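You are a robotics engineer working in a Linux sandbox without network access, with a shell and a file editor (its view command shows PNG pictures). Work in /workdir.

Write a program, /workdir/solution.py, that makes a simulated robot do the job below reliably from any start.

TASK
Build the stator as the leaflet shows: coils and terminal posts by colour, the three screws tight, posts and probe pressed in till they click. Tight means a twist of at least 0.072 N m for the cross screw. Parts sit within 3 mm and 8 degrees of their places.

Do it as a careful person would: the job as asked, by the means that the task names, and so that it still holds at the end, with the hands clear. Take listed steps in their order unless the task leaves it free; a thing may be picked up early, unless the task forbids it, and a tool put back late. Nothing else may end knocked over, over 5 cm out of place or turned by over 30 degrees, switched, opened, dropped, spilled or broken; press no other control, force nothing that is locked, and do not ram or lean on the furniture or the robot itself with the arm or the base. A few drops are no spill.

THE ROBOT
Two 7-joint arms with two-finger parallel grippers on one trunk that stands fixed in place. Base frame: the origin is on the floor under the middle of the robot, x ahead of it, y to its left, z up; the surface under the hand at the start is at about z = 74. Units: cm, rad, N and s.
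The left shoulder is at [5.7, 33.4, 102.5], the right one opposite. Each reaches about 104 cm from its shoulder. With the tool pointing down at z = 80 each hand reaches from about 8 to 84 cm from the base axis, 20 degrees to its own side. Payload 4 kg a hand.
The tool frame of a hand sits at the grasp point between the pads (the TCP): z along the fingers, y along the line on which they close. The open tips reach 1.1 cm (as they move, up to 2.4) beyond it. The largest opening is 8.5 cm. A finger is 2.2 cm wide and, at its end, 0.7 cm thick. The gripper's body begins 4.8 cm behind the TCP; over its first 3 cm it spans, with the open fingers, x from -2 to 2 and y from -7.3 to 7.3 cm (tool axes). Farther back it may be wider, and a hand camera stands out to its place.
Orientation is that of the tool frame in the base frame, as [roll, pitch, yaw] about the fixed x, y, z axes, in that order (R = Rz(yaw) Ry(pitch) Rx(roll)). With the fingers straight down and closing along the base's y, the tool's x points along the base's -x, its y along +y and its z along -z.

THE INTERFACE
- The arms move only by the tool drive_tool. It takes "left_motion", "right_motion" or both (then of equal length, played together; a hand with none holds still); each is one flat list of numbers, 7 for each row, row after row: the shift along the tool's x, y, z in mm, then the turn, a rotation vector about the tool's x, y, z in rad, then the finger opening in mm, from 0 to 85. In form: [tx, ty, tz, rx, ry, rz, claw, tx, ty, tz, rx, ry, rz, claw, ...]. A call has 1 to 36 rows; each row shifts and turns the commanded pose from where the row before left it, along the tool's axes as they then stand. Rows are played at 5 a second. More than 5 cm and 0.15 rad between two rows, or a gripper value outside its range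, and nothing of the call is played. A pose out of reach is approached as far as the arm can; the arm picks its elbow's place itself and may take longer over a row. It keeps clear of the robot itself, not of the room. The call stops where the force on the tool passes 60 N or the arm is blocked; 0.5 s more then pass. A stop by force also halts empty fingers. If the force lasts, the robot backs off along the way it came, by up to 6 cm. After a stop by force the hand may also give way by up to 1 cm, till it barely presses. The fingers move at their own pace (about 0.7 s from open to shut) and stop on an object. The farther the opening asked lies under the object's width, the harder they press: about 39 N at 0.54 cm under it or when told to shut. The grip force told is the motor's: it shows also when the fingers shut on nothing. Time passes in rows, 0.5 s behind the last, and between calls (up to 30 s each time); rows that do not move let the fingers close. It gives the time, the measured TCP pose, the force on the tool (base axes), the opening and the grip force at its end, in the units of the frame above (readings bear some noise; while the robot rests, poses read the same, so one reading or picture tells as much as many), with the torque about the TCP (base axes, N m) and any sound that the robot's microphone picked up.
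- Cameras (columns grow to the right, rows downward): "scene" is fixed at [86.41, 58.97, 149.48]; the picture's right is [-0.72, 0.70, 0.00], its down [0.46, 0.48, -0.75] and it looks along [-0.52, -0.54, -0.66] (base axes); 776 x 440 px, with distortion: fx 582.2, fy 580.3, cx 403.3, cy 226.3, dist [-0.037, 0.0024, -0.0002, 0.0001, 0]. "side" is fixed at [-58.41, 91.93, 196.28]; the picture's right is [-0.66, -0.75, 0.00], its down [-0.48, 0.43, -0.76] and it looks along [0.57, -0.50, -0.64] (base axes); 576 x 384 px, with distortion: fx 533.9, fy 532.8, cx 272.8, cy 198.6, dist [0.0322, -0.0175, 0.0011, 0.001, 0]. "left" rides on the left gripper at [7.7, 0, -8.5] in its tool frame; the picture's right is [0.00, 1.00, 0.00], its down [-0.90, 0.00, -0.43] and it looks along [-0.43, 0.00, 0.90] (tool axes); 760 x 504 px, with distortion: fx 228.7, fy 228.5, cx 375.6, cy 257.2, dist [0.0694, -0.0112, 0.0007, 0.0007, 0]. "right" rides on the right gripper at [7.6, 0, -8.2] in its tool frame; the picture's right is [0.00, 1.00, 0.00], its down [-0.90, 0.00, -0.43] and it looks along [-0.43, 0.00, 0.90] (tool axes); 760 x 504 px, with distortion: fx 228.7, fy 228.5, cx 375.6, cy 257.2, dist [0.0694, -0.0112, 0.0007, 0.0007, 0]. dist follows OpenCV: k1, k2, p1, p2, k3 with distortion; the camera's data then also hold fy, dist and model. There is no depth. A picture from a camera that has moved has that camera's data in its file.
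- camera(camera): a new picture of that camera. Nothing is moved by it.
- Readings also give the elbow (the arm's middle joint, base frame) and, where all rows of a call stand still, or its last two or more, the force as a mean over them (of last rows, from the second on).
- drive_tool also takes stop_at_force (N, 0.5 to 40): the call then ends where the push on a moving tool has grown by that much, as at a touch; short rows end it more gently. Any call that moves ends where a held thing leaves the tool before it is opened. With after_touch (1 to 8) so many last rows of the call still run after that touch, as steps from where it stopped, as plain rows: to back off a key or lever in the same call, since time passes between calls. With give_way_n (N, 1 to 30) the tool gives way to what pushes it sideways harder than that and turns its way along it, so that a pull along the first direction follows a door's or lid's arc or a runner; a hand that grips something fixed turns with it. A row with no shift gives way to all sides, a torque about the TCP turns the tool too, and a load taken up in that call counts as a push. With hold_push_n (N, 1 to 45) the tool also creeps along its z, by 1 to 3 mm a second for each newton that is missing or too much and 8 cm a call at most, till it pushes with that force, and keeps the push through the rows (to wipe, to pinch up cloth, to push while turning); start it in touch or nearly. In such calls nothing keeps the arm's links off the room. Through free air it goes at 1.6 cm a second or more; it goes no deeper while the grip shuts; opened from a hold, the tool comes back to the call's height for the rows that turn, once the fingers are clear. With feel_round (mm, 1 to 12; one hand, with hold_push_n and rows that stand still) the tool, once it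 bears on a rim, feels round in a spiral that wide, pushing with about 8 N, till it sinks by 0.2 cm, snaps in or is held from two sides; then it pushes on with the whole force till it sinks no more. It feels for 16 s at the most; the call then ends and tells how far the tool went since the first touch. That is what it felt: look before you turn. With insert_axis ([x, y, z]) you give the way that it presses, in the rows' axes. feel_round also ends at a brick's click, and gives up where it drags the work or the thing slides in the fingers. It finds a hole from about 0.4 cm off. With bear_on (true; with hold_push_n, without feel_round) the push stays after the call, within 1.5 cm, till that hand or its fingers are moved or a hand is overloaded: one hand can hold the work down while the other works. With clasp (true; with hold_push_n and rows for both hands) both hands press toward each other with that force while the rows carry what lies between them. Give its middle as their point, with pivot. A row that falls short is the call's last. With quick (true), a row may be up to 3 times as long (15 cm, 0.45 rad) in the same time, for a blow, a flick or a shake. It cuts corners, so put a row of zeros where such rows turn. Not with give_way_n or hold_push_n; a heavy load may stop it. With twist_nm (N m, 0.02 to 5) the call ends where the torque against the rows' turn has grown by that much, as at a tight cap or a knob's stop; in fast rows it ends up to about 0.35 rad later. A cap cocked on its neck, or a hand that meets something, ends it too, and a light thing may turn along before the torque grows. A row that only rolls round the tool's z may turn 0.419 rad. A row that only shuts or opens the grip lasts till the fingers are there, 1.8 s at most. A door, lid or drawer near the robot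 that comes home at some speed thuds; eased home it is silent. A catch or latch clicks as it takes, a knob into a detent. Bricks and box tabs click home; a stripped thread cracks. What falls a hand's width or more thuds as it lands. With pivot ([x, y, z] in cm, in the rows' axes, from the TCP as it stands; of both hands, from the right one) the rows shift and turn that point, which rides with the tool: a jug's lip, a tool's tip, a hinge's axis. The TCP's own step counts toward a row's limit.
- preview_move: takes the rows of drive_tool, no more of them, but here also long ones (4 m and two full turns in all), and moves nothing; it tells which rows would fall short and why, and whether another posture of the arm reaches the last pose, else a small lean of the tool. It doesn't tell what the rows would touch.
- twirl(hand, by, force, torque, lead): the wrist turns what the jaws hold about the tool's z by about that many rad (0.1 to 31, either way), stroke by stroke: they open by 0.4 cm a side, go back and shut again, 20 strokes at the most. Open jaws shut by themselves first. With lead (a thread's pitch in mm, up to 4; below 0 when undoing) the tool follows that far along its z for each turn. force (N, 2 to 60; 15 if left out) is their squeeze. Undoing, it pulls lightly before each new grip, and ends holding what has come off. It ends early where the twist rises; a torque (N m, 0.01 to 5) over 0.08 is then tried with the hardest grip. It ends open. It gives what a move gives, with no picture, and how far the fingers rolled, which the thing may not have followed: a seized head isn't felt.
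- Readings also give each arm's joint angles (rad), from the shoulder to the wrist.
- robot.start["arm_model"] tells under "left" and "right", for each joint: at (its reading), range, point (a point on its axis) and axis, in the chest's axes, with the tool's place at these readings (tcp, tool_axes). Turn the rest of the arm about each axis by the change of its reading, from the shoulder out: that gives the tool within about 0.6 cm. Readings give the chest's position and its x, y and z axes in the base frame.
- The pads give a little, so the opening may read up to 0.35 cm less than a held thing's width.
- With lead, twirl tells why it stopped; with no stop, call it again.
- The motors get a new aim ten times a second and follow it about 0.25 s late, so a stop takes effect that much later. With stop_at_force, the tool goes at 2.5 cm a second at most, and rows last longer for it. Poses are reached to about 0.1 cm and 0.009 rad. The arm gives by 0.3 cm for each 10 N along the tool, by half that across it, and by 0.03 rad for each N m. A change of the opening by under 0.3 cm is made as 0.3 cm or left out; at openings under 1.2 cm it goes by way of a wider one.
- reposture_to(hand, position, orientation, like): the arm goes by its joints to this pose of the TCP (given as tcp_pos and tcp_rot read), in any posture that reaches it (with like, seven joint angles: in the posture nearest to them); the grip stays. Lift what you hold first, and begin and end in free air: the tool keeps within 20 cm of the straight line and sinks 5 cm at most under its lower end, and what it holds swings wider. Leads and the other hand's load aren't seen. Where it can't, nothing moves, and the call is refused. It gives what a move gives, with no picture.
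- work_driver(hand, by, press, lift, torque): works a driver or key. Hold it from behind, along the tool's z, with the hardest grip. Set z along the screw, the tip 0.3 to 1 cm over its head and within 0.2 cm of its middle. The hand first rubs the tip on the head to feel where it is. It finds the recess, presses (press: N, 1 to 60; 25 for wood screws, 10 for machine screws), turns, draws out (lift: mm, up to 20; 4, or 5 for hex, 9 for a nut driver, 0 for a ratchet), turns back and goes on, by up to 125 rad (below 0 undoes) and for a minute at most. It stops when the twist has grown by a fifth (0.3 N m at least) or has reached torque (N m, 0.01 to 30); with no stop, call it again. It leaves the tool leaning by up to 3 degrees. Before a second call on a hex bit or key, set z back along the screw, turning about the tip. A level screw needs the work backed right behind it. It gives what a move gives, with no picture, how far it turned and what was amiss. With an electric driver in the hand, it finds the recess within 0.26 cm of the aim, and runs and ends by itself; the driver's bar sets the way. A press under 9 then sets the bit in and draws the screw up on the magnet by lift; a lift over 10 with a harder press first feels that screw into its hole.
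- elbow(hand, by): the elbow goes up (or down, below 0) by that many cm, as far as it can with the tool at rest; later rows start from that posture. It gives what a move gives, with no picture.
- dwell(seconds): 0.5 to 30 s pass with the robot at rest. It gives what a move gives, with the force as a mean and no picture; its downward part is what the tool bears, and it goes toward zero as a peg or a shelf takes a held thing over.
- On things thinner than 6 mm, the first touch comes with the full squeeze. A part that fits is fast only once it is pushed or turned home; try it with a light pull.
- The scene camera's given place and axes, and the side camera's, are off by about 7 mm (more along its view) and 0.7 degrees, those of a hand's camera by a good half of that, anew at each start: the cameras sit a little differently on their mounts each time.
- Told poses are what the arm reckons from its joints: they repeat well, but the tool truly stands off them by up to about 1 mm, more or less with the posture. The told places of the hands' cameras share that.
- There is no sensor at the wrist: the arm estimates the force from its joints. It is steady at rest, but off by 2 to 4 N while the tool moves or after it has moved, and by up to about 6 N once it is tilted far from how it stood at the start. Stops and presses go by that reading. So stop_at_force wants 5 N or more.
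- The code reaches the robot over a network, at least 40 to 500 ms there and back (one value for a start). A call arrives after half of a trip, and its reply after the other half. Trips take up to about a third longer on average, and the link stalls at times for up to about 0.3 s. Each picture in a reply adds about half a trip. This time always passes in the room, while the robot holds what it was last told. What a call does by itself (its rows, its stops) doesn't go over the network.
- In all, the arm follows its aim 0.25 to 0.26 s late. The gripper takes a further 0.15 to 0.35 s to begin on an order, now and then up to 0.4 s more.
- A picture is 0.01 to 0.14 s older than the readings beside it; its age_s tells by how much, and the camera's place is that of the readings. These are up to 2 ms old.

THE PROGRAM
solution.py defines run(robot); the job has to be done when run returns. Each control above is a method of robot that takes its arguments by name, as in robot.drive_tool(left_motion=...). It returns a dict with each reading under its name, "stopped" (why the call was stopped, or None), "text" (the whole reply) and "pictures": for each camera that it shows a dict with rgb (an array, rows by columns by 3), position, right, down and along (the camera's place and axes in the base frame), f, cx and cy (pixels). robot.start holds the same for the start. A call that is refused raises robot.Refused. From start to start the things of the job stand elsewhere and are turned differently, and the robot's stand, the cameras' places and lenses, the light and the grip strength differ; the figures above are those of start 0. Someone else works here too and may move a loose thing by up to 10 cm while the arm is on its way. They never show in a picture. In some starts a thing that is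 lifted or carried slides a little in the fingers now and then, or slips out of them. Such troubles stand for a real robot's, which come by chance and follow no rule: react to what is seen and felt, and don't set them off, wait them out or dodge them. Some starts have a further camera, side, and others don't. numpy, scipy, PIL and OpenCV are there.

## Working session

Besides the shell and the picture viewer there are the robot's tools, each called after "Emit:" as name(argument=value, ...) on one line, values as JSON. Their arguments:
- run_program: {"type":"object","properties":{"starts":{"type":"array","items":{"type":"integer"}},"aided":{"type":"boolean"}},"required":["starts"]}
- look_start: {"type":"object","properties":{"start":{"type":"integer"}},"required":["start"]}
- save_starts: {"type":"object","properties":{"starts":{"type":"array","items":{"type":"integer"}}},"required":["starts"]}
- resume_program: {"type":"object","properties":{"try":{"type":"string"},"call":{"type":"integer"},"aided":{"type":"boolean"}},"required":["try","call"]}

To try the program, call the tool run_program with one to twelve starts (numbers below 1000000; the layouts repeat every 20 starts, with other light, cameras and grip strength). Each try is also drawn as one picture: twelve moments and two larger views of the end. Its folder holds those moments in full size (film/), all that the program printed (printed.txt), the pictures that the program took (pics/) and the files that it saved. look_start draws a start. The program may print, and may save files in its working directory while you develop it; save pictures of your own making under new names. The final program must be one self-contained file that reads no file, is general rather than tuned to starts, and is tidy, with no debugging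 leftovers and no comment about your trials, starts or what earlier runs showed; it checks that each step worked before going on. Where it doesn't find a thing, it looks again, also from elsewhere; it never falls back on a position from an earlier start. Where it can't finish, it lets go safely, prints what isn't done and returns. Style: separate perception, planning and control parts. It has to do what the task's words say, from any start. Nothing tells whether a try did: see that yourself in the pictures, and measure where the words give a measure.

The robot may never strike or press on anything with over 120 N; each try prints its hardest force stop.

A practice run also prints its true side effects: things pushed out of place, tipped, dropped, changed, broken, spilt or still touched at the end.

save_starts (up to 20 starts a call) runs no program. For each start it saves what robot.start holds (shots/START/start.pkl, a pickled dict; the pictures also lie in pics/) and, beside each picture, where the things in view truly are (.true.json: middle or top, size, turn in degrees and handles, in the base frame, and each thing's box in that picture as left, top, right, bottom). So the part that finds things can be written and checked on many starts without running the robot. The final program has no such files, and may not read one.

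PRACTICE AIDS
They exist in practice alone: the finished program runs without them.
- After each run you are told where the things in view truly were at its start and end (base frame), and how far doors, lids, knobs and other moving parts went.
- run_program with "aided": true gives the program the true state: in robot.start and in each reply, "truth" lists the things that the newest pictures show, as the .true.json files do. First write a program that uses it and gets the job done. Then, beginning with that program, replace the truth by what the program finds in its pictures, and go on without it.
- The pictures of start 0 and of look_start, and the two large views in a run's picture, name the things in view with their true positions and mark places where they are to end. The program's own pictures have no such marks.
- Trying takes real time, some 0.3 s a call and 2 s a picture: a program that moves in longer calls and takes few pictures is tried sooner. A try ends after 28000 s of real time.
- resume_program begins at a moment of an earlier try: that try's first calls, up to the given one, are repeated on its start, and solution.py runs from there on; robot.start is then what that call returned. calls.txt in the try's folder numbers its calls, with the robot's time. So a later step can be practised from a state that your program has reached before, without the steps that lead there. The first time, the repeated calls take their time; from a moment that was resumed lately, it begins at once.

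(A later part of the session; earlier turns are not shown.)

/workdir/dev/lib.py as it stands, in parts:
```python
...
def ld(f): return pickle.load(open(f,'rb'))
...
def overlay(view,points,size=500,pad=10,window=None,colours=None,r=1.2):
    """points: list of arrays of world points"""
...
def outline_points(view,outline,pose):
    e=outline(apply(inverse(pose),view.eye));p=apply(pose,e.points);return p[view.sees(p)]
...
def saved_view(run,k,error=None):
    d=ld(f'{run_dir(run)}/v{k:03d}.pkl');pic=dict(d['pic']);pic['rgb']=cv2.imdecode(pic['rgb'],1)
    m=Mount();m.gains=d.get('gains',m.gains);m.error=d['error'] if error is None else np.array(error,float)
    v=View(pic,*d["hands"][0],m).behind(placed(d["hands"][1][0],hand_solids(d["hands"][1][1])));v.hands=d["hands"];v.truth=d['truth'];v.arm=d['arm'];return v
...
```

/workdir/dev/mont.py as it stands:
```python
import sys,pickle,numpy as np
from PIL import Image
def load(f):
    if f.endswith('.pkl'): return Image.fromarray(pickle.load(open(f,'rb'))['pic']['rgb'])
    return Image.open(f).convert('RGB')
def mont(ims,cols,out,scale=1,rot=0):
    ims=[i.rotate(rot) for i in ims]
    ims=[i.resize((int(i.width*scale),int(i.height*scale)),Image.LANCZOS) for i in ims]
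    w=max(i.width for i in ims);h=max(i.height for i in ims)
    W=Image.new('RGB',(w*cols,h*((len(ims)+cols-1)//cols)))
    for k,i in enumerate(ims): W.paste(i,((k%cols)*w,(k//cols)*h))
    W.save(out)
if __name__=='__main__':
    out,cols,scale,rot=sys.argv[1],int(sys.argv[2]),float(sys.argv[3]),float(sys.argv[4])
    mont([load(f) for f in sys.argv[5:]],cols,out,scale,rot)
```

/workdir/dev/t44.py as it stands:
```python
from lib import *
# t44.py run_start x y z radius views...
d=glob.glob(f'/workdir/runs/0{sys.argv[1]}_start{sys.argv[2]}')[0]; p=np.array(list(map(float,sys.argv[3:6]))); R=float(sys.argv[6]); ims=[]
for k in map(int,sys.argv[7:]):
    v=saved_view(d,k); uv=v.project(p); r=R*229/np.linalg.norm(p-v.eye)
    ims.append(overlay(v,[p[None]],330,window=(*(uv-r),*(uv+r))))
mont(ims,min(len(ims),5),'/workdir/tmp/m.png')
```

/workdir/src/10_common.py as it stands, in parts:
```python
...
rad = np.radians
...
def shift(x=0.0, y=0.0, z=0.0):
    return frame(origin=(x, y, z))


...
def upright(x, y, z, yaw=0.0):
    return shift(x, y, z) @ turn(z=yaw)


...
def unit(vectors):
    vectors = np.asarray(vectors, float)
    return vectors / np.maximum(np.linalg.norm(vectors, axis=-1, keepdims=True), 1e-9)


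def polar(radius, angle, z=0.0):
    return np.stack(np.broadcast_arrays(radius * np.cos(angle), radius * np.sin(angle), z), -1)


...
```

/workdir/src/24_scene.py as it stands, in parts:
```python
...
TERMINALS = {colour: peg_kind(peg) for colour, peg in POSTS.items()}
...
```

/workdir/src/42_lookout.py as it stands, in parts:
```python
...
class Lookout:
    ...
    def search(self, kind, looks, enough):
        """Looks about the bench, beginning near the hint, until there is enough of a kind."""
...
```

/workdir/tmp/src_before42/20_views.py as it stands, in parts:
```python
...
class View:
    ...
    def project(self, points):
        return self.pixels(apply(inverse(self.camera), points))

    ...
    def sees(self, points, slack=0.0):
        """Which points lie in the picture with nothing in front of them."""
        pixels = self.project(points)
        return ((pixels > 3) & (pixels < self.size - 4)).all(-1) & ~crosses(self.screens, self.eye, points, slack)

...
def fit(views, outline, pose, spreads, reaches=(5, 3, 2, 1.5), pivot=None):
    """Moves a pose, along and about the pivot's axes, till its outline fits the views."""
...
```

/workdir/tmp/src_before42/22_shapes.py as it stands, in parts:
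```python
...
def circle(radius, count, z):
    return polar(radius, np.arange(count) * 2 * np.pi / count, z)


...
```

```bash
cd /workdir; cat src/20_views.py
```

```text
# ======================================================================================
# Perception: pictures, coarse search by colour, fine fit to edges
# ======================================================================================

CONTRASTS = {"red": (1, -0.7, -0.3), "yellow": (0.6, 0.4, -1), "brass": (0.6, 0.4, -1),
             "blue": (-0.7, -0.3, 1), "green": (-0.7, 1, -0.3), "copper": (1, -0.2, -0.6),
             "pale": (0.35, 0.35, 0.35), "dark": (-0.35, -0.35, -0.35), "grey": (0.6, -1.3, 0.6),
             "steel": (0, 0, 0)}


def ramp(values, zero, one):
    return np.clip((values - zero) / (one - zero), 0, 1)


def hand_solids(gap):
    """The parts of a hand that hide things from a camera, in the tool frame."""
    tip, half = fingertip(gap), gap / 2
    finger = [((-1.1, half + 0.03, tip - PAD_LENGTH), (1.1, half + 0.67, tip - 0.35)),
              ((-0.7, half + 0.03, tip - 1), (0.7, half + 0.67, tip - 0.03)),
              ((-1.5, half + 0.1, tip - 6), (1.5, half + 2.3, tip - 3.3)),
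              ((-2.0, half + 0.1, -9), (2.0, 7.4, tip - 4.9))]
    mirrored = [((a[0], -b[1], a[2]), (b[0], -a[1], b[2])) for a, b in finger]
    return [box(*corners) for corners in finger + mirrored + [((-3.8, -4.3, -16), (2.6, 4.3, -4.7))]]


class Mount:
    """Where a hand's camera sits on the tool as told, by how much that is off, and its white balance."""

    def __init__(self):
        self.readings, self.error, self.gains = [], np.zeros(6), np.ones(3, np.float32)

    def tool_for(self, camera, tool):
        """The tool's pose by way of the camera's, which is told more finely."""
        self.readings.append(inverse(tool) @ camera)
        mean = np.mean(self.readings, 0)
        return camera @ inverse(frame(Rotation.from_matrix(mean[:3, :3]).as_matrix(), mean[:3, 3]))


class View:
    """A picture from a hand's camera, with the means to relate it to the room."""

    def __init__(self, picture, tool, gap, mount):
        axes = np.c_[picture["right"], picture["down"], picture["along"]]
        self.told = frame(Rotation.from_matrix(axes).as_matrix(), picture["position"])
        self.tool, self.gap, self.mount = mount.tool_for(self.told, tool), gap, mount
        self.screens = placed(self.tool, hand_solids(gap))
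        self.rgb = np.asarray(picture["rgb"])
        self.size = np.array(self.rgb.shape[1::-1])
        self.focal = np.array([picture["f"], picture.get("fy", picture["f"])])
        self.centre = np.array([picture["cx"], picture["cy"]])
        self.distortion = np.array(picture.get("dist", np.zeros(5)), float)
        self.maps, self.mask = {}, None

    @property
    def image(self):
        if "image" not in self.maps:
            self.maps["image"] = brightened(self.rgb * self.mount.gains)
        return self.maps["image"]

    @property
    def camera(self):
        return self.told @ step(self.mount.error)

    @property
    def eye(self):
        return self.camera[:3, 3]

    def pixels(self, local):
        """Where points given in the camera's frame show; far off if they don't."""
        depth = np.maximum(local[..., 2], 1e-3)
        x, y = local[..., 0] / depth, local[..., 1] / depth
        k1, k2, p1, p2, k3 = self.distortion
        squared = np.minimum(x * x + y * y, 4.0)
        scale = 1 + squared * (k1 + squared * (k2 + squared * k3))
        bent = np.stack([x * scale + 2 * p1 * x * y + p2 * (squared + 2 * x * x),
                         y * scale + 2 * p2 * x * y + p1 * (squared + 2 * y * y)], -1)
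        return bent * self.focal + self.centre

    def project(self, points):
        return self.pixels(apply(inverse(self.camera), points))

    def rays(self, pixels):
        pixels = np.asarray(pixels, float)
        local = np.ones(pixels.shape[:-1] + (3,))
        local[..., :2] = (pixels - self.centre) / self.focal
        for _ in range(6):
            local[..., :2] += 0.85 * (pixels - self.pixels(local)) / self.focal
        return local @ self.camera[:3, :3].T

    def on_plane(self, pixels, height):
        rays = self.rays(pixels)
        return self.eye + rays * ((height - self.eye[2]) / np.minimum(rays[..., 2], -1e-3))[..., None]

    def behind(self, solids):
        """The same view, with more things in the way."""
        view = copy.copy(self)
        view.screens, view.mask = self.screens + list(solids), None
        return view

    def sees(self, points, slack=0.0):
        """Which points lie in the picture with nothing in front of them."""
        pixels = self.project(points)
        return ((pixels > 3) & (pixels < self.size - 4)).all(-1) & ~crosses(self.screens, self.eye, points, slack)

    @property
    def clear(self):
        """Which pixels look past all that is in the way."""
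        if self.mask is None:
            self.mask = 1 - self.covered(self.screens, 4, 0.08)
        return self.mask

    def covered(self, solids, stride, slack):
        """Which pixels show some solids."""
        pixels = np.stack(np.meshgrid(*(np.arange((stride - 1) / 2, n, stride) for n in self.size)), -1)
        hit = crosses(solids, self.eye, self.eye + 90 * self.rays(pixels), slack)
        return cv2.resize(hit.astype(np.uint8), tuple(self.size), interpolation=cv2.INTER_NEAREST)

    def against(self, solids):
        """The same view, with some solids passing for bench."""
        view, covered = self.behind(solids), self.covered(solids, 2, 0.1) > 0
        bench, steel = self.material("bench"), self.material("steel")
        view.mask = self.clear
        view.maps = {**self.maps, "bench": np.where(covered, 255, bench),
                     "steel": np.where(covered, np.minimum(steel, 110), steel)}
        return view

    def material(self, name):
        """How much each pixel looks like a material, from 0 to 255."""
        if name not in self.maps:
            self.maps.update({key: (255 * values).astype(np.uint8)
                              for key, values in material_maps(self.image).items()})
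        return self.maps[name]

    def shows(self, name, pixels):
        """How much some pixels look like a material, from 0 to 1; "not ..." is the opposite."""
        if name.startswith("not "):
            return 1 - self.shows(name[4:], pixels)
        return self.sample(self.material(name), pixels) / 255

    def sample(self, image, pixels, method=cv2.INTER_LINEAR):
        flat = np.clip(pixels, -10, 5000).astype(np.float32).reshape(-1, 2)
        padded = np.resize(flat, (-(-len(flat) // 256), 256, 2))
        values = cv2.remap(image, padded, None, method, borderMode=cv2.BORDER_REPLICATE)
        return values.reshape((-1,) + image.shape[2:])[:len(flat)].reshape(pixels.shape[:-1] + image.shape[2:])


def greenness(image):
    return 1 - (image[..., 0] + image[..., 2]) / (2 * image[..., 1] + 1)


def brightened(rgb):
    """The picture, smoothed, and made brighter if the bench looks dim."""
    image = cv2.GaussianBlur(rgb.astype(np.float32), (0, 0), 0.5)
    pixels = image[::6, ::6].reshape(-1, 3)
    bench = pixels[(np.abs(greenness(pixels) - 0.2) < 0.1) & (pixels.argmax(1) == 1), 1]
    return image * float(np.clip(175 / np.median(bench), 1, 1.5)) if len(bench) > 500 else image


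def material_maps(image):
    hue, saturation, value = cv2.split(cv2.cvtColor(image, cv2.COLOR_RGB2HSV))
    green = greenness(image)

    def hued(middle, half):
        return ramp(np.abs((hue - middle + 180) % 360 - 180), half + 8, half) * ramp(value, 35, 65)

    vivid = ramp(saturation, 0.25, 0.42)
    bench = (ramp(np.abs(hue - 135), 60, 45) * ramp(green, 0.06, 0.12) * ramp(green, 0.42, 0.34)
             * ramp(value, 50, 80))
    grey = ramp(saturation, 0.3, 0.18) * ramp(green, 0.12, 0.06)
    glaring = hued(62, 16) * ramp(saturation, 0.15, 0.25) * ramp(value, 215, 240)
    return {"red": hued(358, 10) * vivid, "yellow": np.maximum(hued(52, 9) * vivid, glaring),
            "blue": hued(214, 14) * vivid,
            "green": hued(130, 16) * ramp(green, 0.32, 0.42), "copper": hued(22, 11) * vivid,
            "brass": np.maximum(hued(48, 18) * ramp(saturation, 0.1, 0.25), 0.4 * grey), "bench": bench, "grey": grey,
            "pale": ramp(value, 160, 205) * grey, "dark": ramp(value, 150, 115) * (1 - bench),
            "steel": ramp(saturation, 0.3, 0.2) * ramp(green, 0.15, 0.08)}


@dataclass
class Pattern:
    """Groups of points on a part with the material that shows there; a search starts at the anchors."""
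    anchor: str
    anchors: np.ndarray
    marks: list
    yaws: int = 36

    @property
    def size(self):
        return max(np.abs(points[:, :2]).max() for _, points in self.marks)


def agreement(views, pattern, places, floor):
    """How well a pattern fits at each place (x, y, yaw) on a floor, from 0 to 1."""
    cos, sin = np.cos(places[:, 2:]), np.sin(places[:, 2:])
    logs = []
    for material, points in pattern.marks:
        x, y, z = np.transpose(points)
        spots = np.stack(np.broadcast_arrays(
            places[:, :1] + cos * x - sin * y, places[:, 1:2] + sin * x + cos * y, floor + z), -1)
        seen = matched = 0
        for view in views:
            pixels = view.project(spots)
            clear = 1.0 * view.sample(view.clear, pixels) * ((pixels > 0) & (pixels < view.size)).all(-1)
            seen, matched = seen + clear, matched + clear * view.shows(material, pixels)
        values = (matched + 0.3 * np.maximum(1 - seen, 0)) / np.maximum(seen, 1)
        logs.append(np.log(0.04 + 0.96 * values.mean(1)))
    return np.exp(np.mean(logs, 0))


def climb(views, pattern, place, floor, stride=0.4):
    """The best place near a given one, with its agreement."""
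    moves = np.array(list(itertools.product((0, -1, 1), repeat=3)), float)
    moves[:, 2] /= pattern.size
    while True:
        places = place + stride * moves
        scores = agreement(views, pattern, places, floor)
        best = np.argmax(scores)
        if scores[best] > scores[0] + 1e-3:
            place = places[best]
        elif stride > 0.06:
            stride /= 2
        else:
            return scores[0], place


def search(view, pattern, floor, allowed, most=1):
    """The best places of a pattern in a view, as (agreement, pose), best first."""
    rows, columns = np.nonzero(view.material(pattern.anchor) * view.clear > 127)
    spots = view.on_plane(np.c_[columns, rows], floor + pattern.anchors[0, 2])
    spots = spots[allowed(spots)]
    if not len(spots):
        return []
    for cell in (0.35, 0.5, 0.7, 1.0, 1.4, 2.0, 2.8):
        _, groups, counts = np.unique(np.floor(spots[:, :2] / cell), axis=0, return_inverse=True,
                                      return_counts=True)
        if len(counts) * len(pattern.anchors) <= 350:
            break
    spots = np.c_[[np.bincount(groups.ravel(), spots[:, k]) / counts for k in (0, 1)]].T
    yaws = np.arange(pattern.yaws) * 2 * np.pi / pattern.yaws
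    places = np.concatenate([np.c_[spots - apply(turn(z=yaw), anchor)[:2], np.full(len(spots), yaw)]
                             for yaw in yaws for anchor in pattern.anchors])
    scores = agreement([view], pattern, places, floor)
    climbed = []
    for _ in range(4 + 3 * most):
        best = np.argmax(scores)
        if scores[best] < 0.15:
            break
        climbed.append(climb([view], pattern, places[best], floor))
        scores[(distance(places, places[best]) < pattern.size / 3)
               & (np.abs(wrap(places[:, 2] - places[best, 2])) < 0.6)] = 0
    found = []
    for score, (x, y, yaw) in sorted(climbed, key=lambda pair: -pair[0]):
        if all(distance((x, y), pose[:3, 3]) > 0.7 * pattern.size for _, pose in found):
            found.append((score, upright(x, y, floor, yaw)))
    return found[:most]


@dataclass
class Edges:
    """Points on edges. Seen along its tangent, each has its material on the left."""
    points: np.ndarray
    tangents: np.ndarray
    contrasts: np.ndarray

    def __getitem__(self, chosen):
        return Edges(self.points[chosen], self.tangents[chosen], self.contrasts[chosen])

    def moved(self, pose):
        return Edges(apply(pose, self.points), self.tangents @ pose[:3, :3].T, self.contrasts)


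def joined(edges):
    return Edges(*(np.concatenate([getattr(part, name) for part in edges])
                   for name in ("points", "tangents", "contrasts")))


def arc(material, centre, radius, count, first=0.0, last=2 * np.pi):
    angles = first + (np.arange(count) + 0.5) / count * (last - first)
    return Edges(centre + polar(radius, angles), polar(np.sign(last - first), angles + np.pi / 2),
                 np.tile(CONTRASTS[material], (count, 1)))


def line(material, first, last, count):
    first, last = np.asarray(first, float), np.asarray(last, float)
    return Edges(first + (np.arange(count)[:, None] + 0.5) / count * (last - first),
                 np.tile(unit(last - first), (count, 1)), np.tile(CONTRASTS[material], (count, 1)))


def find_edges(view, pixels, normals, contrasts, reach):
    """How far along each normal the likeliest edge lies, in pixels, and how sure that is."""
    offsets = np.arange(-reach - 1, reach + 1.01, 0.5)
    profiles = view.sample(view.image, pixels[:, None] + offsets[:, None] * normals[:, None], cv2.INTER_CUBIC)
    drops = profiles[:, :-2] - profiles[:, 2:]
    response = np.where(contrasts.any(1)[:, None], (drops * contrasts[:, None]).sum(2),
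                        0.6 * np.linalg.norm(drops, axis=2))
    middle, offsets = response[:, 1:-1], offsets[2:-2]
    peaks = np.maximum(middle, 0) * (middle >= response[:, :-2]) * (middle >= response[:, 2:])
    best = np.argmax(peaks * np.exp(-0.5 * (offsets / reach) ** 2), 1)
    rows = np.arange(len(best))
    before, at, after = (response[rows, best + k] for k in range(3))
    fraction = np.clip(0.5 * (before - after) / np.minimum(before - 2 * at + after, -1e-6), -1, 1)
    return offsets[best] + 0.5 * fraction, ramp(peaks[rows, best], 3, 16)


def refine(sightings, spreads, reaches, first=0.0):
    """Finds the numbers that lay outlines onto the edges in pictures.

    A sighting is (view, outline, placing, hidden): placing maps the numbers to the outline's pose in the
    camera's frame, and hidden says whether hands can hide it. Spreads tell how far from zero the numbers
    may be, and first where to begin. Gives the numbers, the share of edge points that then fit, and
    how sure each number is.
    """
    spreads = np.asarray(spreads, float)
    free = np.flatnonzero(spreads)
    numbers, share, sureness = np.zeros(len(spreads)) + first, 0.0, spreads.copy()
    for reach in reaches:
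        slopes, offsets, weights = [], [], []
        for view, outline, placing, hidden in sightings:
            pose = placing(numbers)
            edges = outline(inverse(pose)[:3, 3])
            if hidden:
                edges = edges[view.sees(apply(view.camera @ pose, edges.points), 0.04)]
            if not len(edges.points):
                continue
            pixels = view.pixels(apply(pose, edges.points))
            tangents = unit(view.pixels(apply(pose, edges.points + 0.01 * edges.tangents)) - pixels)
            normals = tangents[:, ::-1] * [-1, 1]
            nudged = [view.pixels(apply(placing(numbers + 1e-4 * np.eye(len(numbers))[k]), edges.points))
                      for k in free]
            slopes.append(((np.array(nudged) - pixels) * normals).sum(2).T / 1e-4)
            offset, weight = find_edges(view, pixels, normals, edges.contrasts, reach)
            offsets.append(offset)
            weights.append(weight)
        if sum(map(len, offsets)) < 6:
            return numbers, 0.0, spreads
        slopes, offsets, weights = map(np.concatenate, (slopes, offsets, weights))
        prior, change = np.diag((0.7 / spreads[free]) ** 2), np.zeros(len(free))
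        for scale in np.geomspace(reach, 0.15 + 0.15 * reach, 8):
            robust = weights / (1 + ((offsets - slopes @ change) / scale) ** 2)
            system = slopes.T @ (slopes * robust[:, None]) + prior
            change = np.linalg.solve(system, slopes.T @ (robust * offsets) - prior @ numbers[free])
        numbers[free] += change
        share = np.mean(weights * (np.abs(offsets - slopes @ change) < 0.9))
        sureness[free] = 0.7 * np.sqrt(np.diag(np.linalg.inv(system)))
    return numbers, share, sureness


@dataclass
class Fit:
    pose: np.ndarray
    share: float
    sureness: np.ndarray


def fit(views, outline, pose, spreads, reaches=(5, 3, 2, 1.5), pivot=None):
    """Moves a pose, along and about the pivot's axes, till its outline fits the views."""
    pivot = shift(*pose[:3, 3]) if pivot is None else pivot
    rest = inverse(pivot) @ pose
    sightings = [(view, outline, lambda six, lead=inverse(view.camera) @ pivot: lead @ step(six) @ rest, True)
                 for view in views]
    six, share, sureness = refine(sightings, spreads, reaches)
    return Fit(pivot @ step(six) @ rest, share, sureness)
```

```bash
cd /workdir; sed -n 116,142p src/22_shapes.py; sed -n 245,272p src/22_shapes.py; cat dev/lib.py; cd dev; python - <<'E'
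from lib import *
for k in (54,55,56,57):
    v=saved_view('/workdir/runs/043_start50',k)
    print([t for t in v.truth if 'post' in t['name'] and t['centre'][2]<76])
E
python t44.py 43 50 72.03 -31.75 74.7 3 54 55 56 57
```

```text
def peg_outline(peg):
    def outline(eye):
        sight = unit(peg.middle - eye)
        side = unit(np.cross(sight, UP))
        lengthwise = np.cross(side, sight)
        parts = []
        for index, (first, last, radius, material) in enumerate(peg.sections):
            count = int(2 + 6 * (last - first))
            across = np.arctan2(side[1], side[0])
            sense = np.sign(np.cross(UP, side) @ lengthwise) * np.pi
            edges = joined([line(material, radius * side + first * UP, radius * side + last * UP, count),
                            line(material, last * UP - radius * side, first * UP - radius * side, count),
                            arc(material, last * UP, radius, int(3 + 10 * radius), across, across + sense),
                            arc(material, first * UP, radius, int(3 + 10 * radius), across + sense,
                                across + 2 * sense)])
            keep = np.ones(len(edges.points), bool)
            for other, (low, high, wide, stuff) in enumerate(peg.sections):
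                if other != index and ((other - index) * sight[2] < 0 or stuff == material):
                    half = np.sqrt(np.maximum(wide ** 2 - (edges.points @ side) ** 2, 0))
                    place, bulge = edges.points @ lengthwise, half * abs(sight[2]) + 0.03
                    keep &= ~((half > 0.05) & (place > low * lengthwise[2] - bulge)
                              & (place < high * lengthwise[2] + bulge))
            parts.append(edges[keep])
        return joined(parts)
    return outline




def lying(peg):
    """A lying peg's pose in a frame on the bench below its middle, with x towards its head."""
    return shift(z=peg.height) @ turn(y=np.pi / 2 - peg.lean) @ shift(z=-peg.length / 2)


def peg_pattern(peg):
    marks, beside = [], []
    for first, last, radius, material in peg.sections:
        lengths = first + (last - first) * np.array([0.2, 0.5, 0.8])
        marks.append((material, [(0, y * radius, z) for z in lengths for y in (-0.5, 0, 0.5)]))
        beside += [(0, y * (radius + 0.35), lengths[1]) for y in (-1, 1)]
    main = max(peg.sections, key=lambda section: (section[1] - section[0]) * section[2])[3]
    marks += [("bench", beside), ("bench", [(0, 0, -0.55), (0, 0, peg.length + 0.7)]), ("not " + main, beside)]
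    marks = [(material, apply(lying(peg), points)) for material, points in marks]
    anchor = next(points.mean(0) for material, points in marks if material == main)
    return Pattern(main, anchor[None], marks, 24)


def upended_pattern():
    """A screw that stands on its head."""
    head, beside = circle(0.27, 8, 0.4), circle(0.8, 12, 0.2)
    return Pattern("steel", 0.6 * UP[None], [("steel", head), ("steel", np.array([[1.0], [1.4], [1.8]]) * UP),
                                             ("bench", beside), ("not steel", beside)], 1)


def driver_pattern():
import glob,pickle,json,sys,time
sys.path.insert(0,'/workdir/dev')
for _f in sorted(glob.glob('/workdir/src/*.py')): exec(compile(open(_f).read(),_f,'exec'),globals())
from PIL import Image
from mont import mont
np.set_printoptions(precision=3,suppress=True,linewidth=170)
def ld(f): return pickle.load(open(f,'rb'))
def start_view(s,n):
    st=ld(f'/workdir/shots/{s}/start.pkl')
    tool=frame(Rotation.from_euler('xyz',st[n+'_tcp_rot']).as_matrix(),st[n+'_tcp_pos'])
    return View(st['pictures'][n],tool,st[n+'_finger_gap'],Mount())
def start_truth(s):
    seen={}
    for f in sorted(glob.glob(f'/workdir/shots/{s}/pics/*.true.json')):
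        for t in json.load(open(f))['things']: seen[(t['name'],tuple(t['centre']))]=t
    return list(seen.values())
def old_view(f,mount):
    d=ld(f); return View(d['pic'],frame(d['R'],d['p']),d['gap'],mount)
def overlay(view,points,size=500,pad=10,window=None,colours=None,r=1.2):
    """points: list of arrays of world points"""
    uvs=[view.project(p) for p in points]
    if window is None:
        al=np.concatenate(uvs); lo=al.min(0)-pad;hi=al.max(0)+pad
    else: lo,hi=np.array(window[:2],float),np.array(window[2:],float)
    s=size/max(hi-lo); wh=np.ceil((hi-lo)*s).astype(int) if window is not None else (size,size)
    if window is None: lo=(lo+hi)/2-size/s/2
    im=cv2.warpAffine(np.clip(view.image,0,255).astype(np.uint8),np.array([[s,0,-lo[0]*s],[0,s,-lo[1]*s]]),tuple(map(int,wh)),flags=cv2.INTER_CUBIC)
    cols=colours or [(255,0,255),(0,255,255),(255,128,0),(0,0,0),(255,255,255),(255,0,0),(0,0,255)]
    for k,uv in enumerate(uvs):
        for p in (uv-lo)*s:
            if np.abs(p).max()<5000: cv2.circle(im,(int(p[0]*16),int(p[1]*16)),int(r*16),cols[k%len(cols)],-1,cv2.LINE_AA,4)
    return Image.fromarray(im)
def outline_points(view,outline,pose):
    e=outline(apply(inverse(pose),view.eye));p=apply(pose,e.points);return p[view.sees(p)]
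def pattern_points(pattern,pose): return [apply(pose,p) for _,p in pattern.marks]
def run_dir(n): return sorted(glob.glob(f'/workdir/runs/{n:03d}_*'))[0] if isinstance(n,int) else n
def saved_view(run,k,error=None):
    d=ld(f'{run_dir(run)}/v{k:03d}.pkl');pic=dict(d['pic']);pic['rgb']=cv2.imdecode(pic['rgb'],1)
    m=Mount();m.gains=d.get('gains',m.gains);m.error=d['error'] if error is None else np.array(error,float)
    v=View(pic,*d["hands"][0],m).behind(placed(d["hands"][1][0],hand_solids(d["hands"][1][1])));v.hands=d["hands"];v.truth=d['truth'];v.arm=d['arm'];return v
def crop(v,window=(230,120,530,380),size=450): return overlay(v,[],size,window=window)
SURVEYS={int(d.split('start')[1]):d for d in glob.glob('/workdir/runs/02[01]_start*')}
SURVEYS.update({7:'/workdir/runs/023_start7',14:'/workdir/runs/023_start14'})
def survey(s,calibrated=True):
    vs=[saved_view(SURVEYS[s],k) for k in range(1,9)]
    for g in (vs[:4],vs[4:]):
        m=Mount()
        for v in g: v.mount=m
        if calibrated:
            calibrate_colours(g);calibrate_by_pads(g[::2])
    return vs
def all_truth(vs):
    return list({(t['name'],tuple(t['centre'])):t for v in vs for t in v.truth}.values())
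def scatter(groups,title,size=330,lim=(0,1,0,1)):
    im=np.full((size,size,3),255,np.uint8)
    for t in np.linspace(0,1,11):
        cv2.line(im,(int(t*(size-1)),0),(int(t*(size-1)),size),(225,225,225));cv2.line(im,(0,int(t*(size-1))),(size,int(t*(size-1))),(225,225,225))
    for pts,c in groups:
        for x,y in pts: cv2.circle(im,(int((x-lim[0])/(lim[1]-lim[0])*(size-1)),int((1-(y-lim[2])/(lim[3]-lim[2]))*(size-1))),2,c,-1)
    cv2.putText(im,title,(5,15),0,.5,(0,0,0));cv2.rectangle(im,(0,0),(size-1,size-1),(0,0,0));return Image.fromarray(im)
[{'name': 'yellow terminal post', 'centre': [72.0, -31.7, 74.7], 'size': [1.4, 1.4, 3.4], 'yaw': -145.0, 'tilt': 90, 'foot_top_z': [74.0, 75.4]}]
[{'name': 'yellow terminal post', 'centre': [72.0, -31.7, 74.7], 'size': [1.4, 1.4, 3.4], 'yaw': -145.0, 'tilt': 90, 'foot_top_z': [74.0, 75.4]}]
[{'name': 'yellow terminal post', 'centre': [72.0, -31.7, 74.7], 'size': [1.4, 1.4, 3.4], 'yaw': -145.0, 'tilt': 90, 'foot_top_z': [74.0, 75.4]}]
[{'name': 'yellow terminal post', 'centre': [72.0, -31.7, 74.7], 'size': [1.4, 1.4, 3.4], 'yaw': -145.0, 'tilt': 90, 'foot_top_z': [74.0, 75.4]}]
```

View /workdir/tmp/m.png

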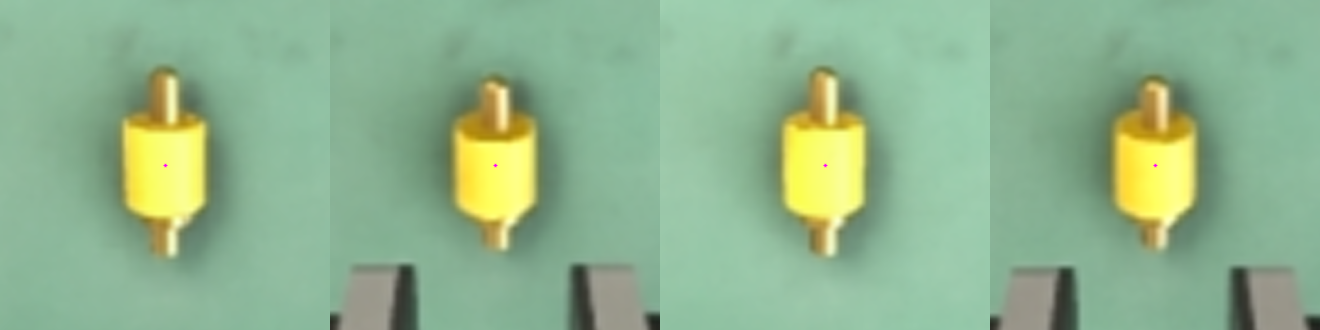

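```bash
cd /workdir/dev; cat > t71.py <<'E'
from lib import *
import os
rows=[]
for d in sorted(glob.glob('/workdir/runs/04[13]_start*')+glob.glob('/workdir/runs/038_start*')):
    for f in sorted(glob.glob(d+'/v*.pkl')):
        k=int(f[-7:-4])
        if k<15: continue
        dd=ld(f); eye=np.array(dd['pic']['position'])
        ts=[t for t in dd['truth'] or [] if 'post' in t['name'] and 80<t['tilt']<100 and t['centre'][2]<74.9 and np.linalg.norm(eye-t['centre'])<30]
        if not ts: continue
        v=saved_view(d,k)
        for t in ts:
            c=np.array(t['centre'])
            if not v.sees(c[None]+circle(1.8,8,0),0.2).all(): continue
            uv=v.project(c); 
            rows.append(dict(d=d,k=k,t=t))
pickle.dump(rows,open('/workdir/tmp/postviews.pkl','wb')); print(len(rows))
E
time OMP_NUM_THREADS=1 python t71.py
cat > t72.py <<'E'
from lib import *
rows=ld('/workdir/tmp/postviews.pkl'); out=[]
for r in rows:
    v=saved_view(r['d'],r['k']); t=r['t']; kind=TERMINALS[t['name'].split()[0]]; c=np.array(t['centre'])
    res=[]
    for yaw in rad(t['yaw']+np.array([0,90,180,270])):
        pose=upright(c[0],c[1],74,yaw)@kind.rest
        f=fit([v],kind.outline,pose,[0.4,0.4,0.04,0,0,0.12],pivot=shift(*c)); res.append(f)
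    sight=unit(c-v.eye); ax=polar(1,rad(t['yaw']))
    out.append(dict(r,shares=[f.share for f in res],poses=[f.pose for f in res],cos=sight@ax,range=np.linalg.norm(c-v.eye)))
pickle.dump(out,open('/workdir/tmp/postfits.pkl','wb'))
print(Counter(int(np.argmax(o['shares'])) for o in out))
E
time OMP_NUM_THREADS=1 python t72.py
```

```text
1197
Counter({0: 988, 3: 118, 2: 68, 1: 23})
real	0m44.723s
user	0m20.384s
sys	0m3.034s

real	1m58.941s
user	1m52.594s
sys	0m4.794s
```

```bash
cd /workdir/dev; cat > t73.py <<'E'
from lib import *
out=ld('/workdir/tmp/postfits.pkl')
good=[o for o in out if max(o['shares'][0],o['shares'][2])>max(o['shares'][1],o['shares'][3])]
print(len(good), Counter((o['d'][-11:],o['t']['name'][:3]) for o in out if o not in good).most_common(8) if 0 else '')
for col in ('yellow','red','blue'):
  for lo,hi in ((0,20),(20,25),(25,30)):
    s=''
    for a,b in ((-1,-.45),(-.45,-.25),(-.25,-.1),(-.1,.1),(.1,.25),(.25,.45),(.45,1)):
        g=[o['shares'][0]-o['shares'][2] for o in good if o['t']['name'].startswith(col) and lo<=o['range']<hi and a<=o['cos']<b]
        s+=f"| {sum(x<=0 for x in g):2d}/{len(g):3d} {np.mean(g) if g else 0:.2f} "
    print(f'{col:6s}',lo,hi,s)
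E
python t73.py
```

```text
1056 
yellow 0 20 |  1/  1 -0.01 |  1/ 12 0.05 |  0/  6 0.09 |  0/  4 0.12 |  0/  6 0.14 |  0/  8 0.10 |  0/  0 0.00 
yellow 20 25 |  5/  7 -0.01 |  4/ 11 0.02 |  2/  3 -0.00 |  0/  2 0.10 |  0/ 12 0.11 |  0/  6 0.09 |  0/  3 0.03 
yellow 25 30 |  2/  3 -0.02 | 12/ 26 0.00 |  4/ 19 0.04 |  2/ 21 0.09 |  0/ 27 0.10 |  1/ 34 0.07 |  5/ 23 0.03 
red    0 20 |  0/  0 0.00 |  0/  8 0.07 |  0/  5 0.10 |  0/  8 0.09 |  0/ 10 0.13 |  0/ 22 0.13 |  0/  1 0.18 
red    20 25 |  0/  5 0.05 |  4/ 34 0.06 |  0/ 15 0.09 |  0/ 17 0.12 |  0/ 48 0.14 |  0/ 30 0.09 |  0/  4 0.10 
red    25 30 |  3/  5 -0.00 | 10/ 34 0.02 |  0/ 34 0.07 |  0/ 51 0.08 |  0/ 19 0.12 |  1/ 23 0.08 |  0/  9 0.09 
blue   0 20 |  0/  0 0.00 |  0/ 13 0.12 |  0/ 13 0.10 |  0/ 29 0.09 |  0/  2 0.09 |  0/  3 0.08 |  0/  1 0.10 
blue   20 25 |  0/  8 0.12 |  0/  6 0.12 |  0/  2 0.08 |  0/ 15 0.08 |  0/ 35 0.08 |  0/ 49 0.11 |  0/ 14 0.17 
blue   25 30 |  0/ 12 0.10 |  6/ 53 0.08 |  2/ 39 0.08 |  2/ 33 0.05 |  0/ 29 0.08 |  0/ 42 0.11 |  1/ 18 0.18 
```

```bash
cd /workdir/dev; python - <<'E'
from lib import *
out=ld('/workdir/tmp/postfits.pkl'); ims=[]
for o in out:
    if o['d'].endswith('043_start50') and o['k'] in (54,55,56,57):
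        print(o['k'],np.round(o['shares'],2),round(o['cos'],2),round(o['range'],1))
sel=[o for o in out if o['t']['name'].startswith('yellow') and o['range']<21 and max(o['shares'][0],o['shares'][2])>max(o['shares'][1],o['shares'][3])]
sel.sort(key=lambda o:o['cos']); sel=[sel[i] for i in np.linspace(0,len(sel)-1,6).astype(int)]
for j in (0,2):
  for o in sel:
    v=saved_view(o['d'],o['k']); p=np.array(o['t']['centre']); uv=v.project(p); r=2.3*229/o['range']
    ims.append(overlay(v,[outline_points(v,TERMINALS['yellow'].outline,o['poses'][j])],260,window=(*(uv-r),*(uv+r)),r=1.5))
    print(round(o['cos'],2),round(o['shares'][j],2),end=' | ')
mont(ims,6,'/workdir/tmp/m.png')
E
```

```text
54 [0.86 0.19 0.74 0.18] 0.31 18.6
55 [0.78 0.18 0.75 0.15] 0.49 20.4
56 [0.83 0.15 0.78 0.17] 0.32 18.7
57 [0.76 0.15 0.7  0.18] 0.49 20.4
-0.48 0.74 | -0.29 0.73 | -0.2 0.73 | 0.17 0.84 | 0.28 0.82 | 0.54 0.7 | -0.48 0.76 | -0.29 0.74 | -0.2 0.66 | 0.17 0.67 | 0.28 0.71 | 0.54 0.7 | 
```

View /workdir/tmp/m.png

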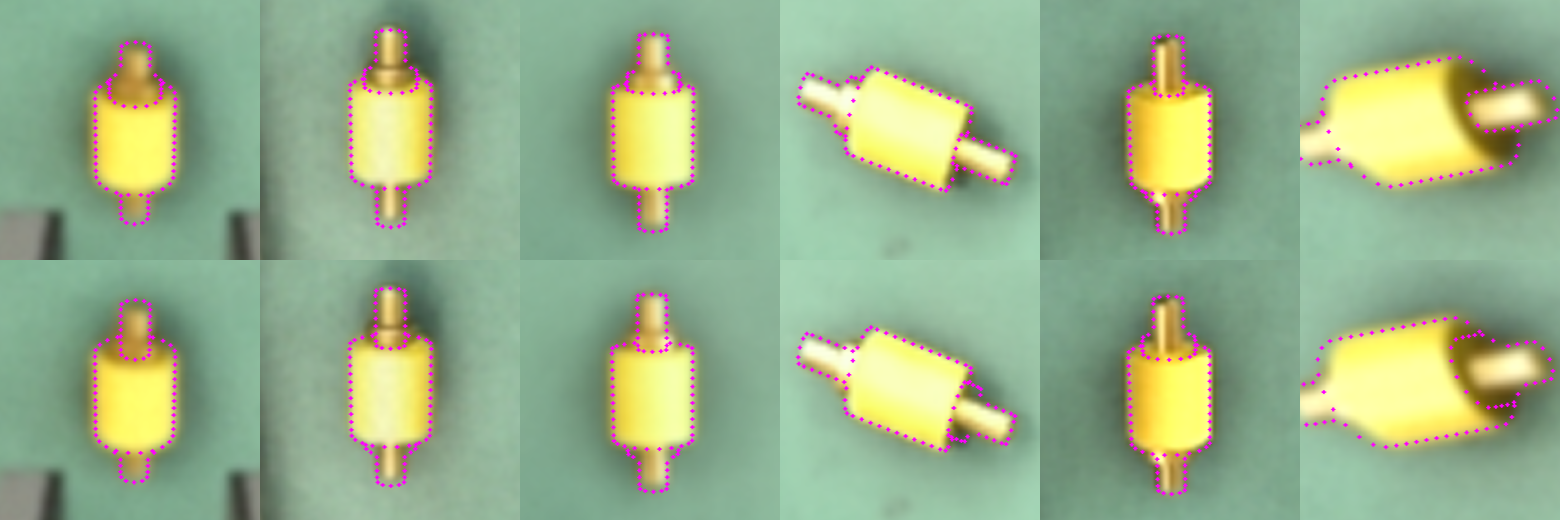

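```bash
cd /workdir/dev; python - <<'E'
from lib import *
out=ld('/workdir/tmp/postfits.pkl')
good=[o for o in out if max(o['shares'][0],o['shares'][2])>max(o['shares'][1],o['shares'][3])]
for nm,f in (('side',lambda o:abs(o['cos'])<.2 and o['range']<23),('close',lambda o:o['range']<23),('all',lambda o:True)):
    g=np.array([o['shares'][0]-o['shares'][2] for o in good if f(o)]); print(nm,len(g),np.percentile(g,[0,1,3,10,25,50,75]))
E
grep -h -E "gripped True" -B6 /workdir/runs/043_start*/log.txt | grep -E "pick (screw|probe|.* post) |gripped True" | paste - - 2>/dev/null | head -0
python - <<'E'
import re,glob,collections
g=collections.defaultdict(list)
for f in glob.glob('/workdir/runs/04[13]_start*/log.txt'):
    cur=None
    for l in open(f):
        l=l.replace('np.float64','')
        m=re.search(r'pick (.*?) (left|right) \[.*?\] \S+ \[(.*?)\]',l)
        if m: cur=(m.group(1).split()[-1],float(m.group(3).split()[2]))
        m=re.search(r'gripped True (\S+) (\S+)',l)
        if m and cur: g[cur].append(float(m.group(2))); cur=None
        m=re.search(r'taker gap (\S+)',l)
        if m: g[('taker',round(float(m.group(1))*2)/2)].append(float(m.group(1)))
for k in sorted(g): print(k,len(g[k]),min(g[k]),max(g[k]))
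E
```

```text
side 191 [-0.025  0.009  0.038  0.062  0.085  0.104  0.13 ]
close 372 [-0.049 -0.025 -0.007  0.044  0.078  0.104  0.129]
all 1056 [-0.068 -0.041 -0.021  0.011  0.05   0.089  0.12 ]
('coil', 2.77) 152 2.75 2.82
('coil', 3.45) 19 2.72 4.16
('post', 0.5) 52 0.47 0.49
('post', 1.4) 6 1.4 1.41
('probe', 0.56) 17 0.55 0.61
('ring', 1.88) 24 1.84 1.91
('screw', 0.42) 89 0.35 0.56
('screw', 0.86) 10 0.88 0.92
('screw', 2.0) 2 2.04 2.04
('screwdriver', 2.72) 90 2.52 2.96
('taker', 1.0) 73 0.84 1.25
('taker', 1.5) 53 1.27 1.41
('taker', 2.5) 14 2.36 2.73
('taker', 3.0) 38 2.76 3.16
('taker', 3.5) 1 3.56 3.56
```

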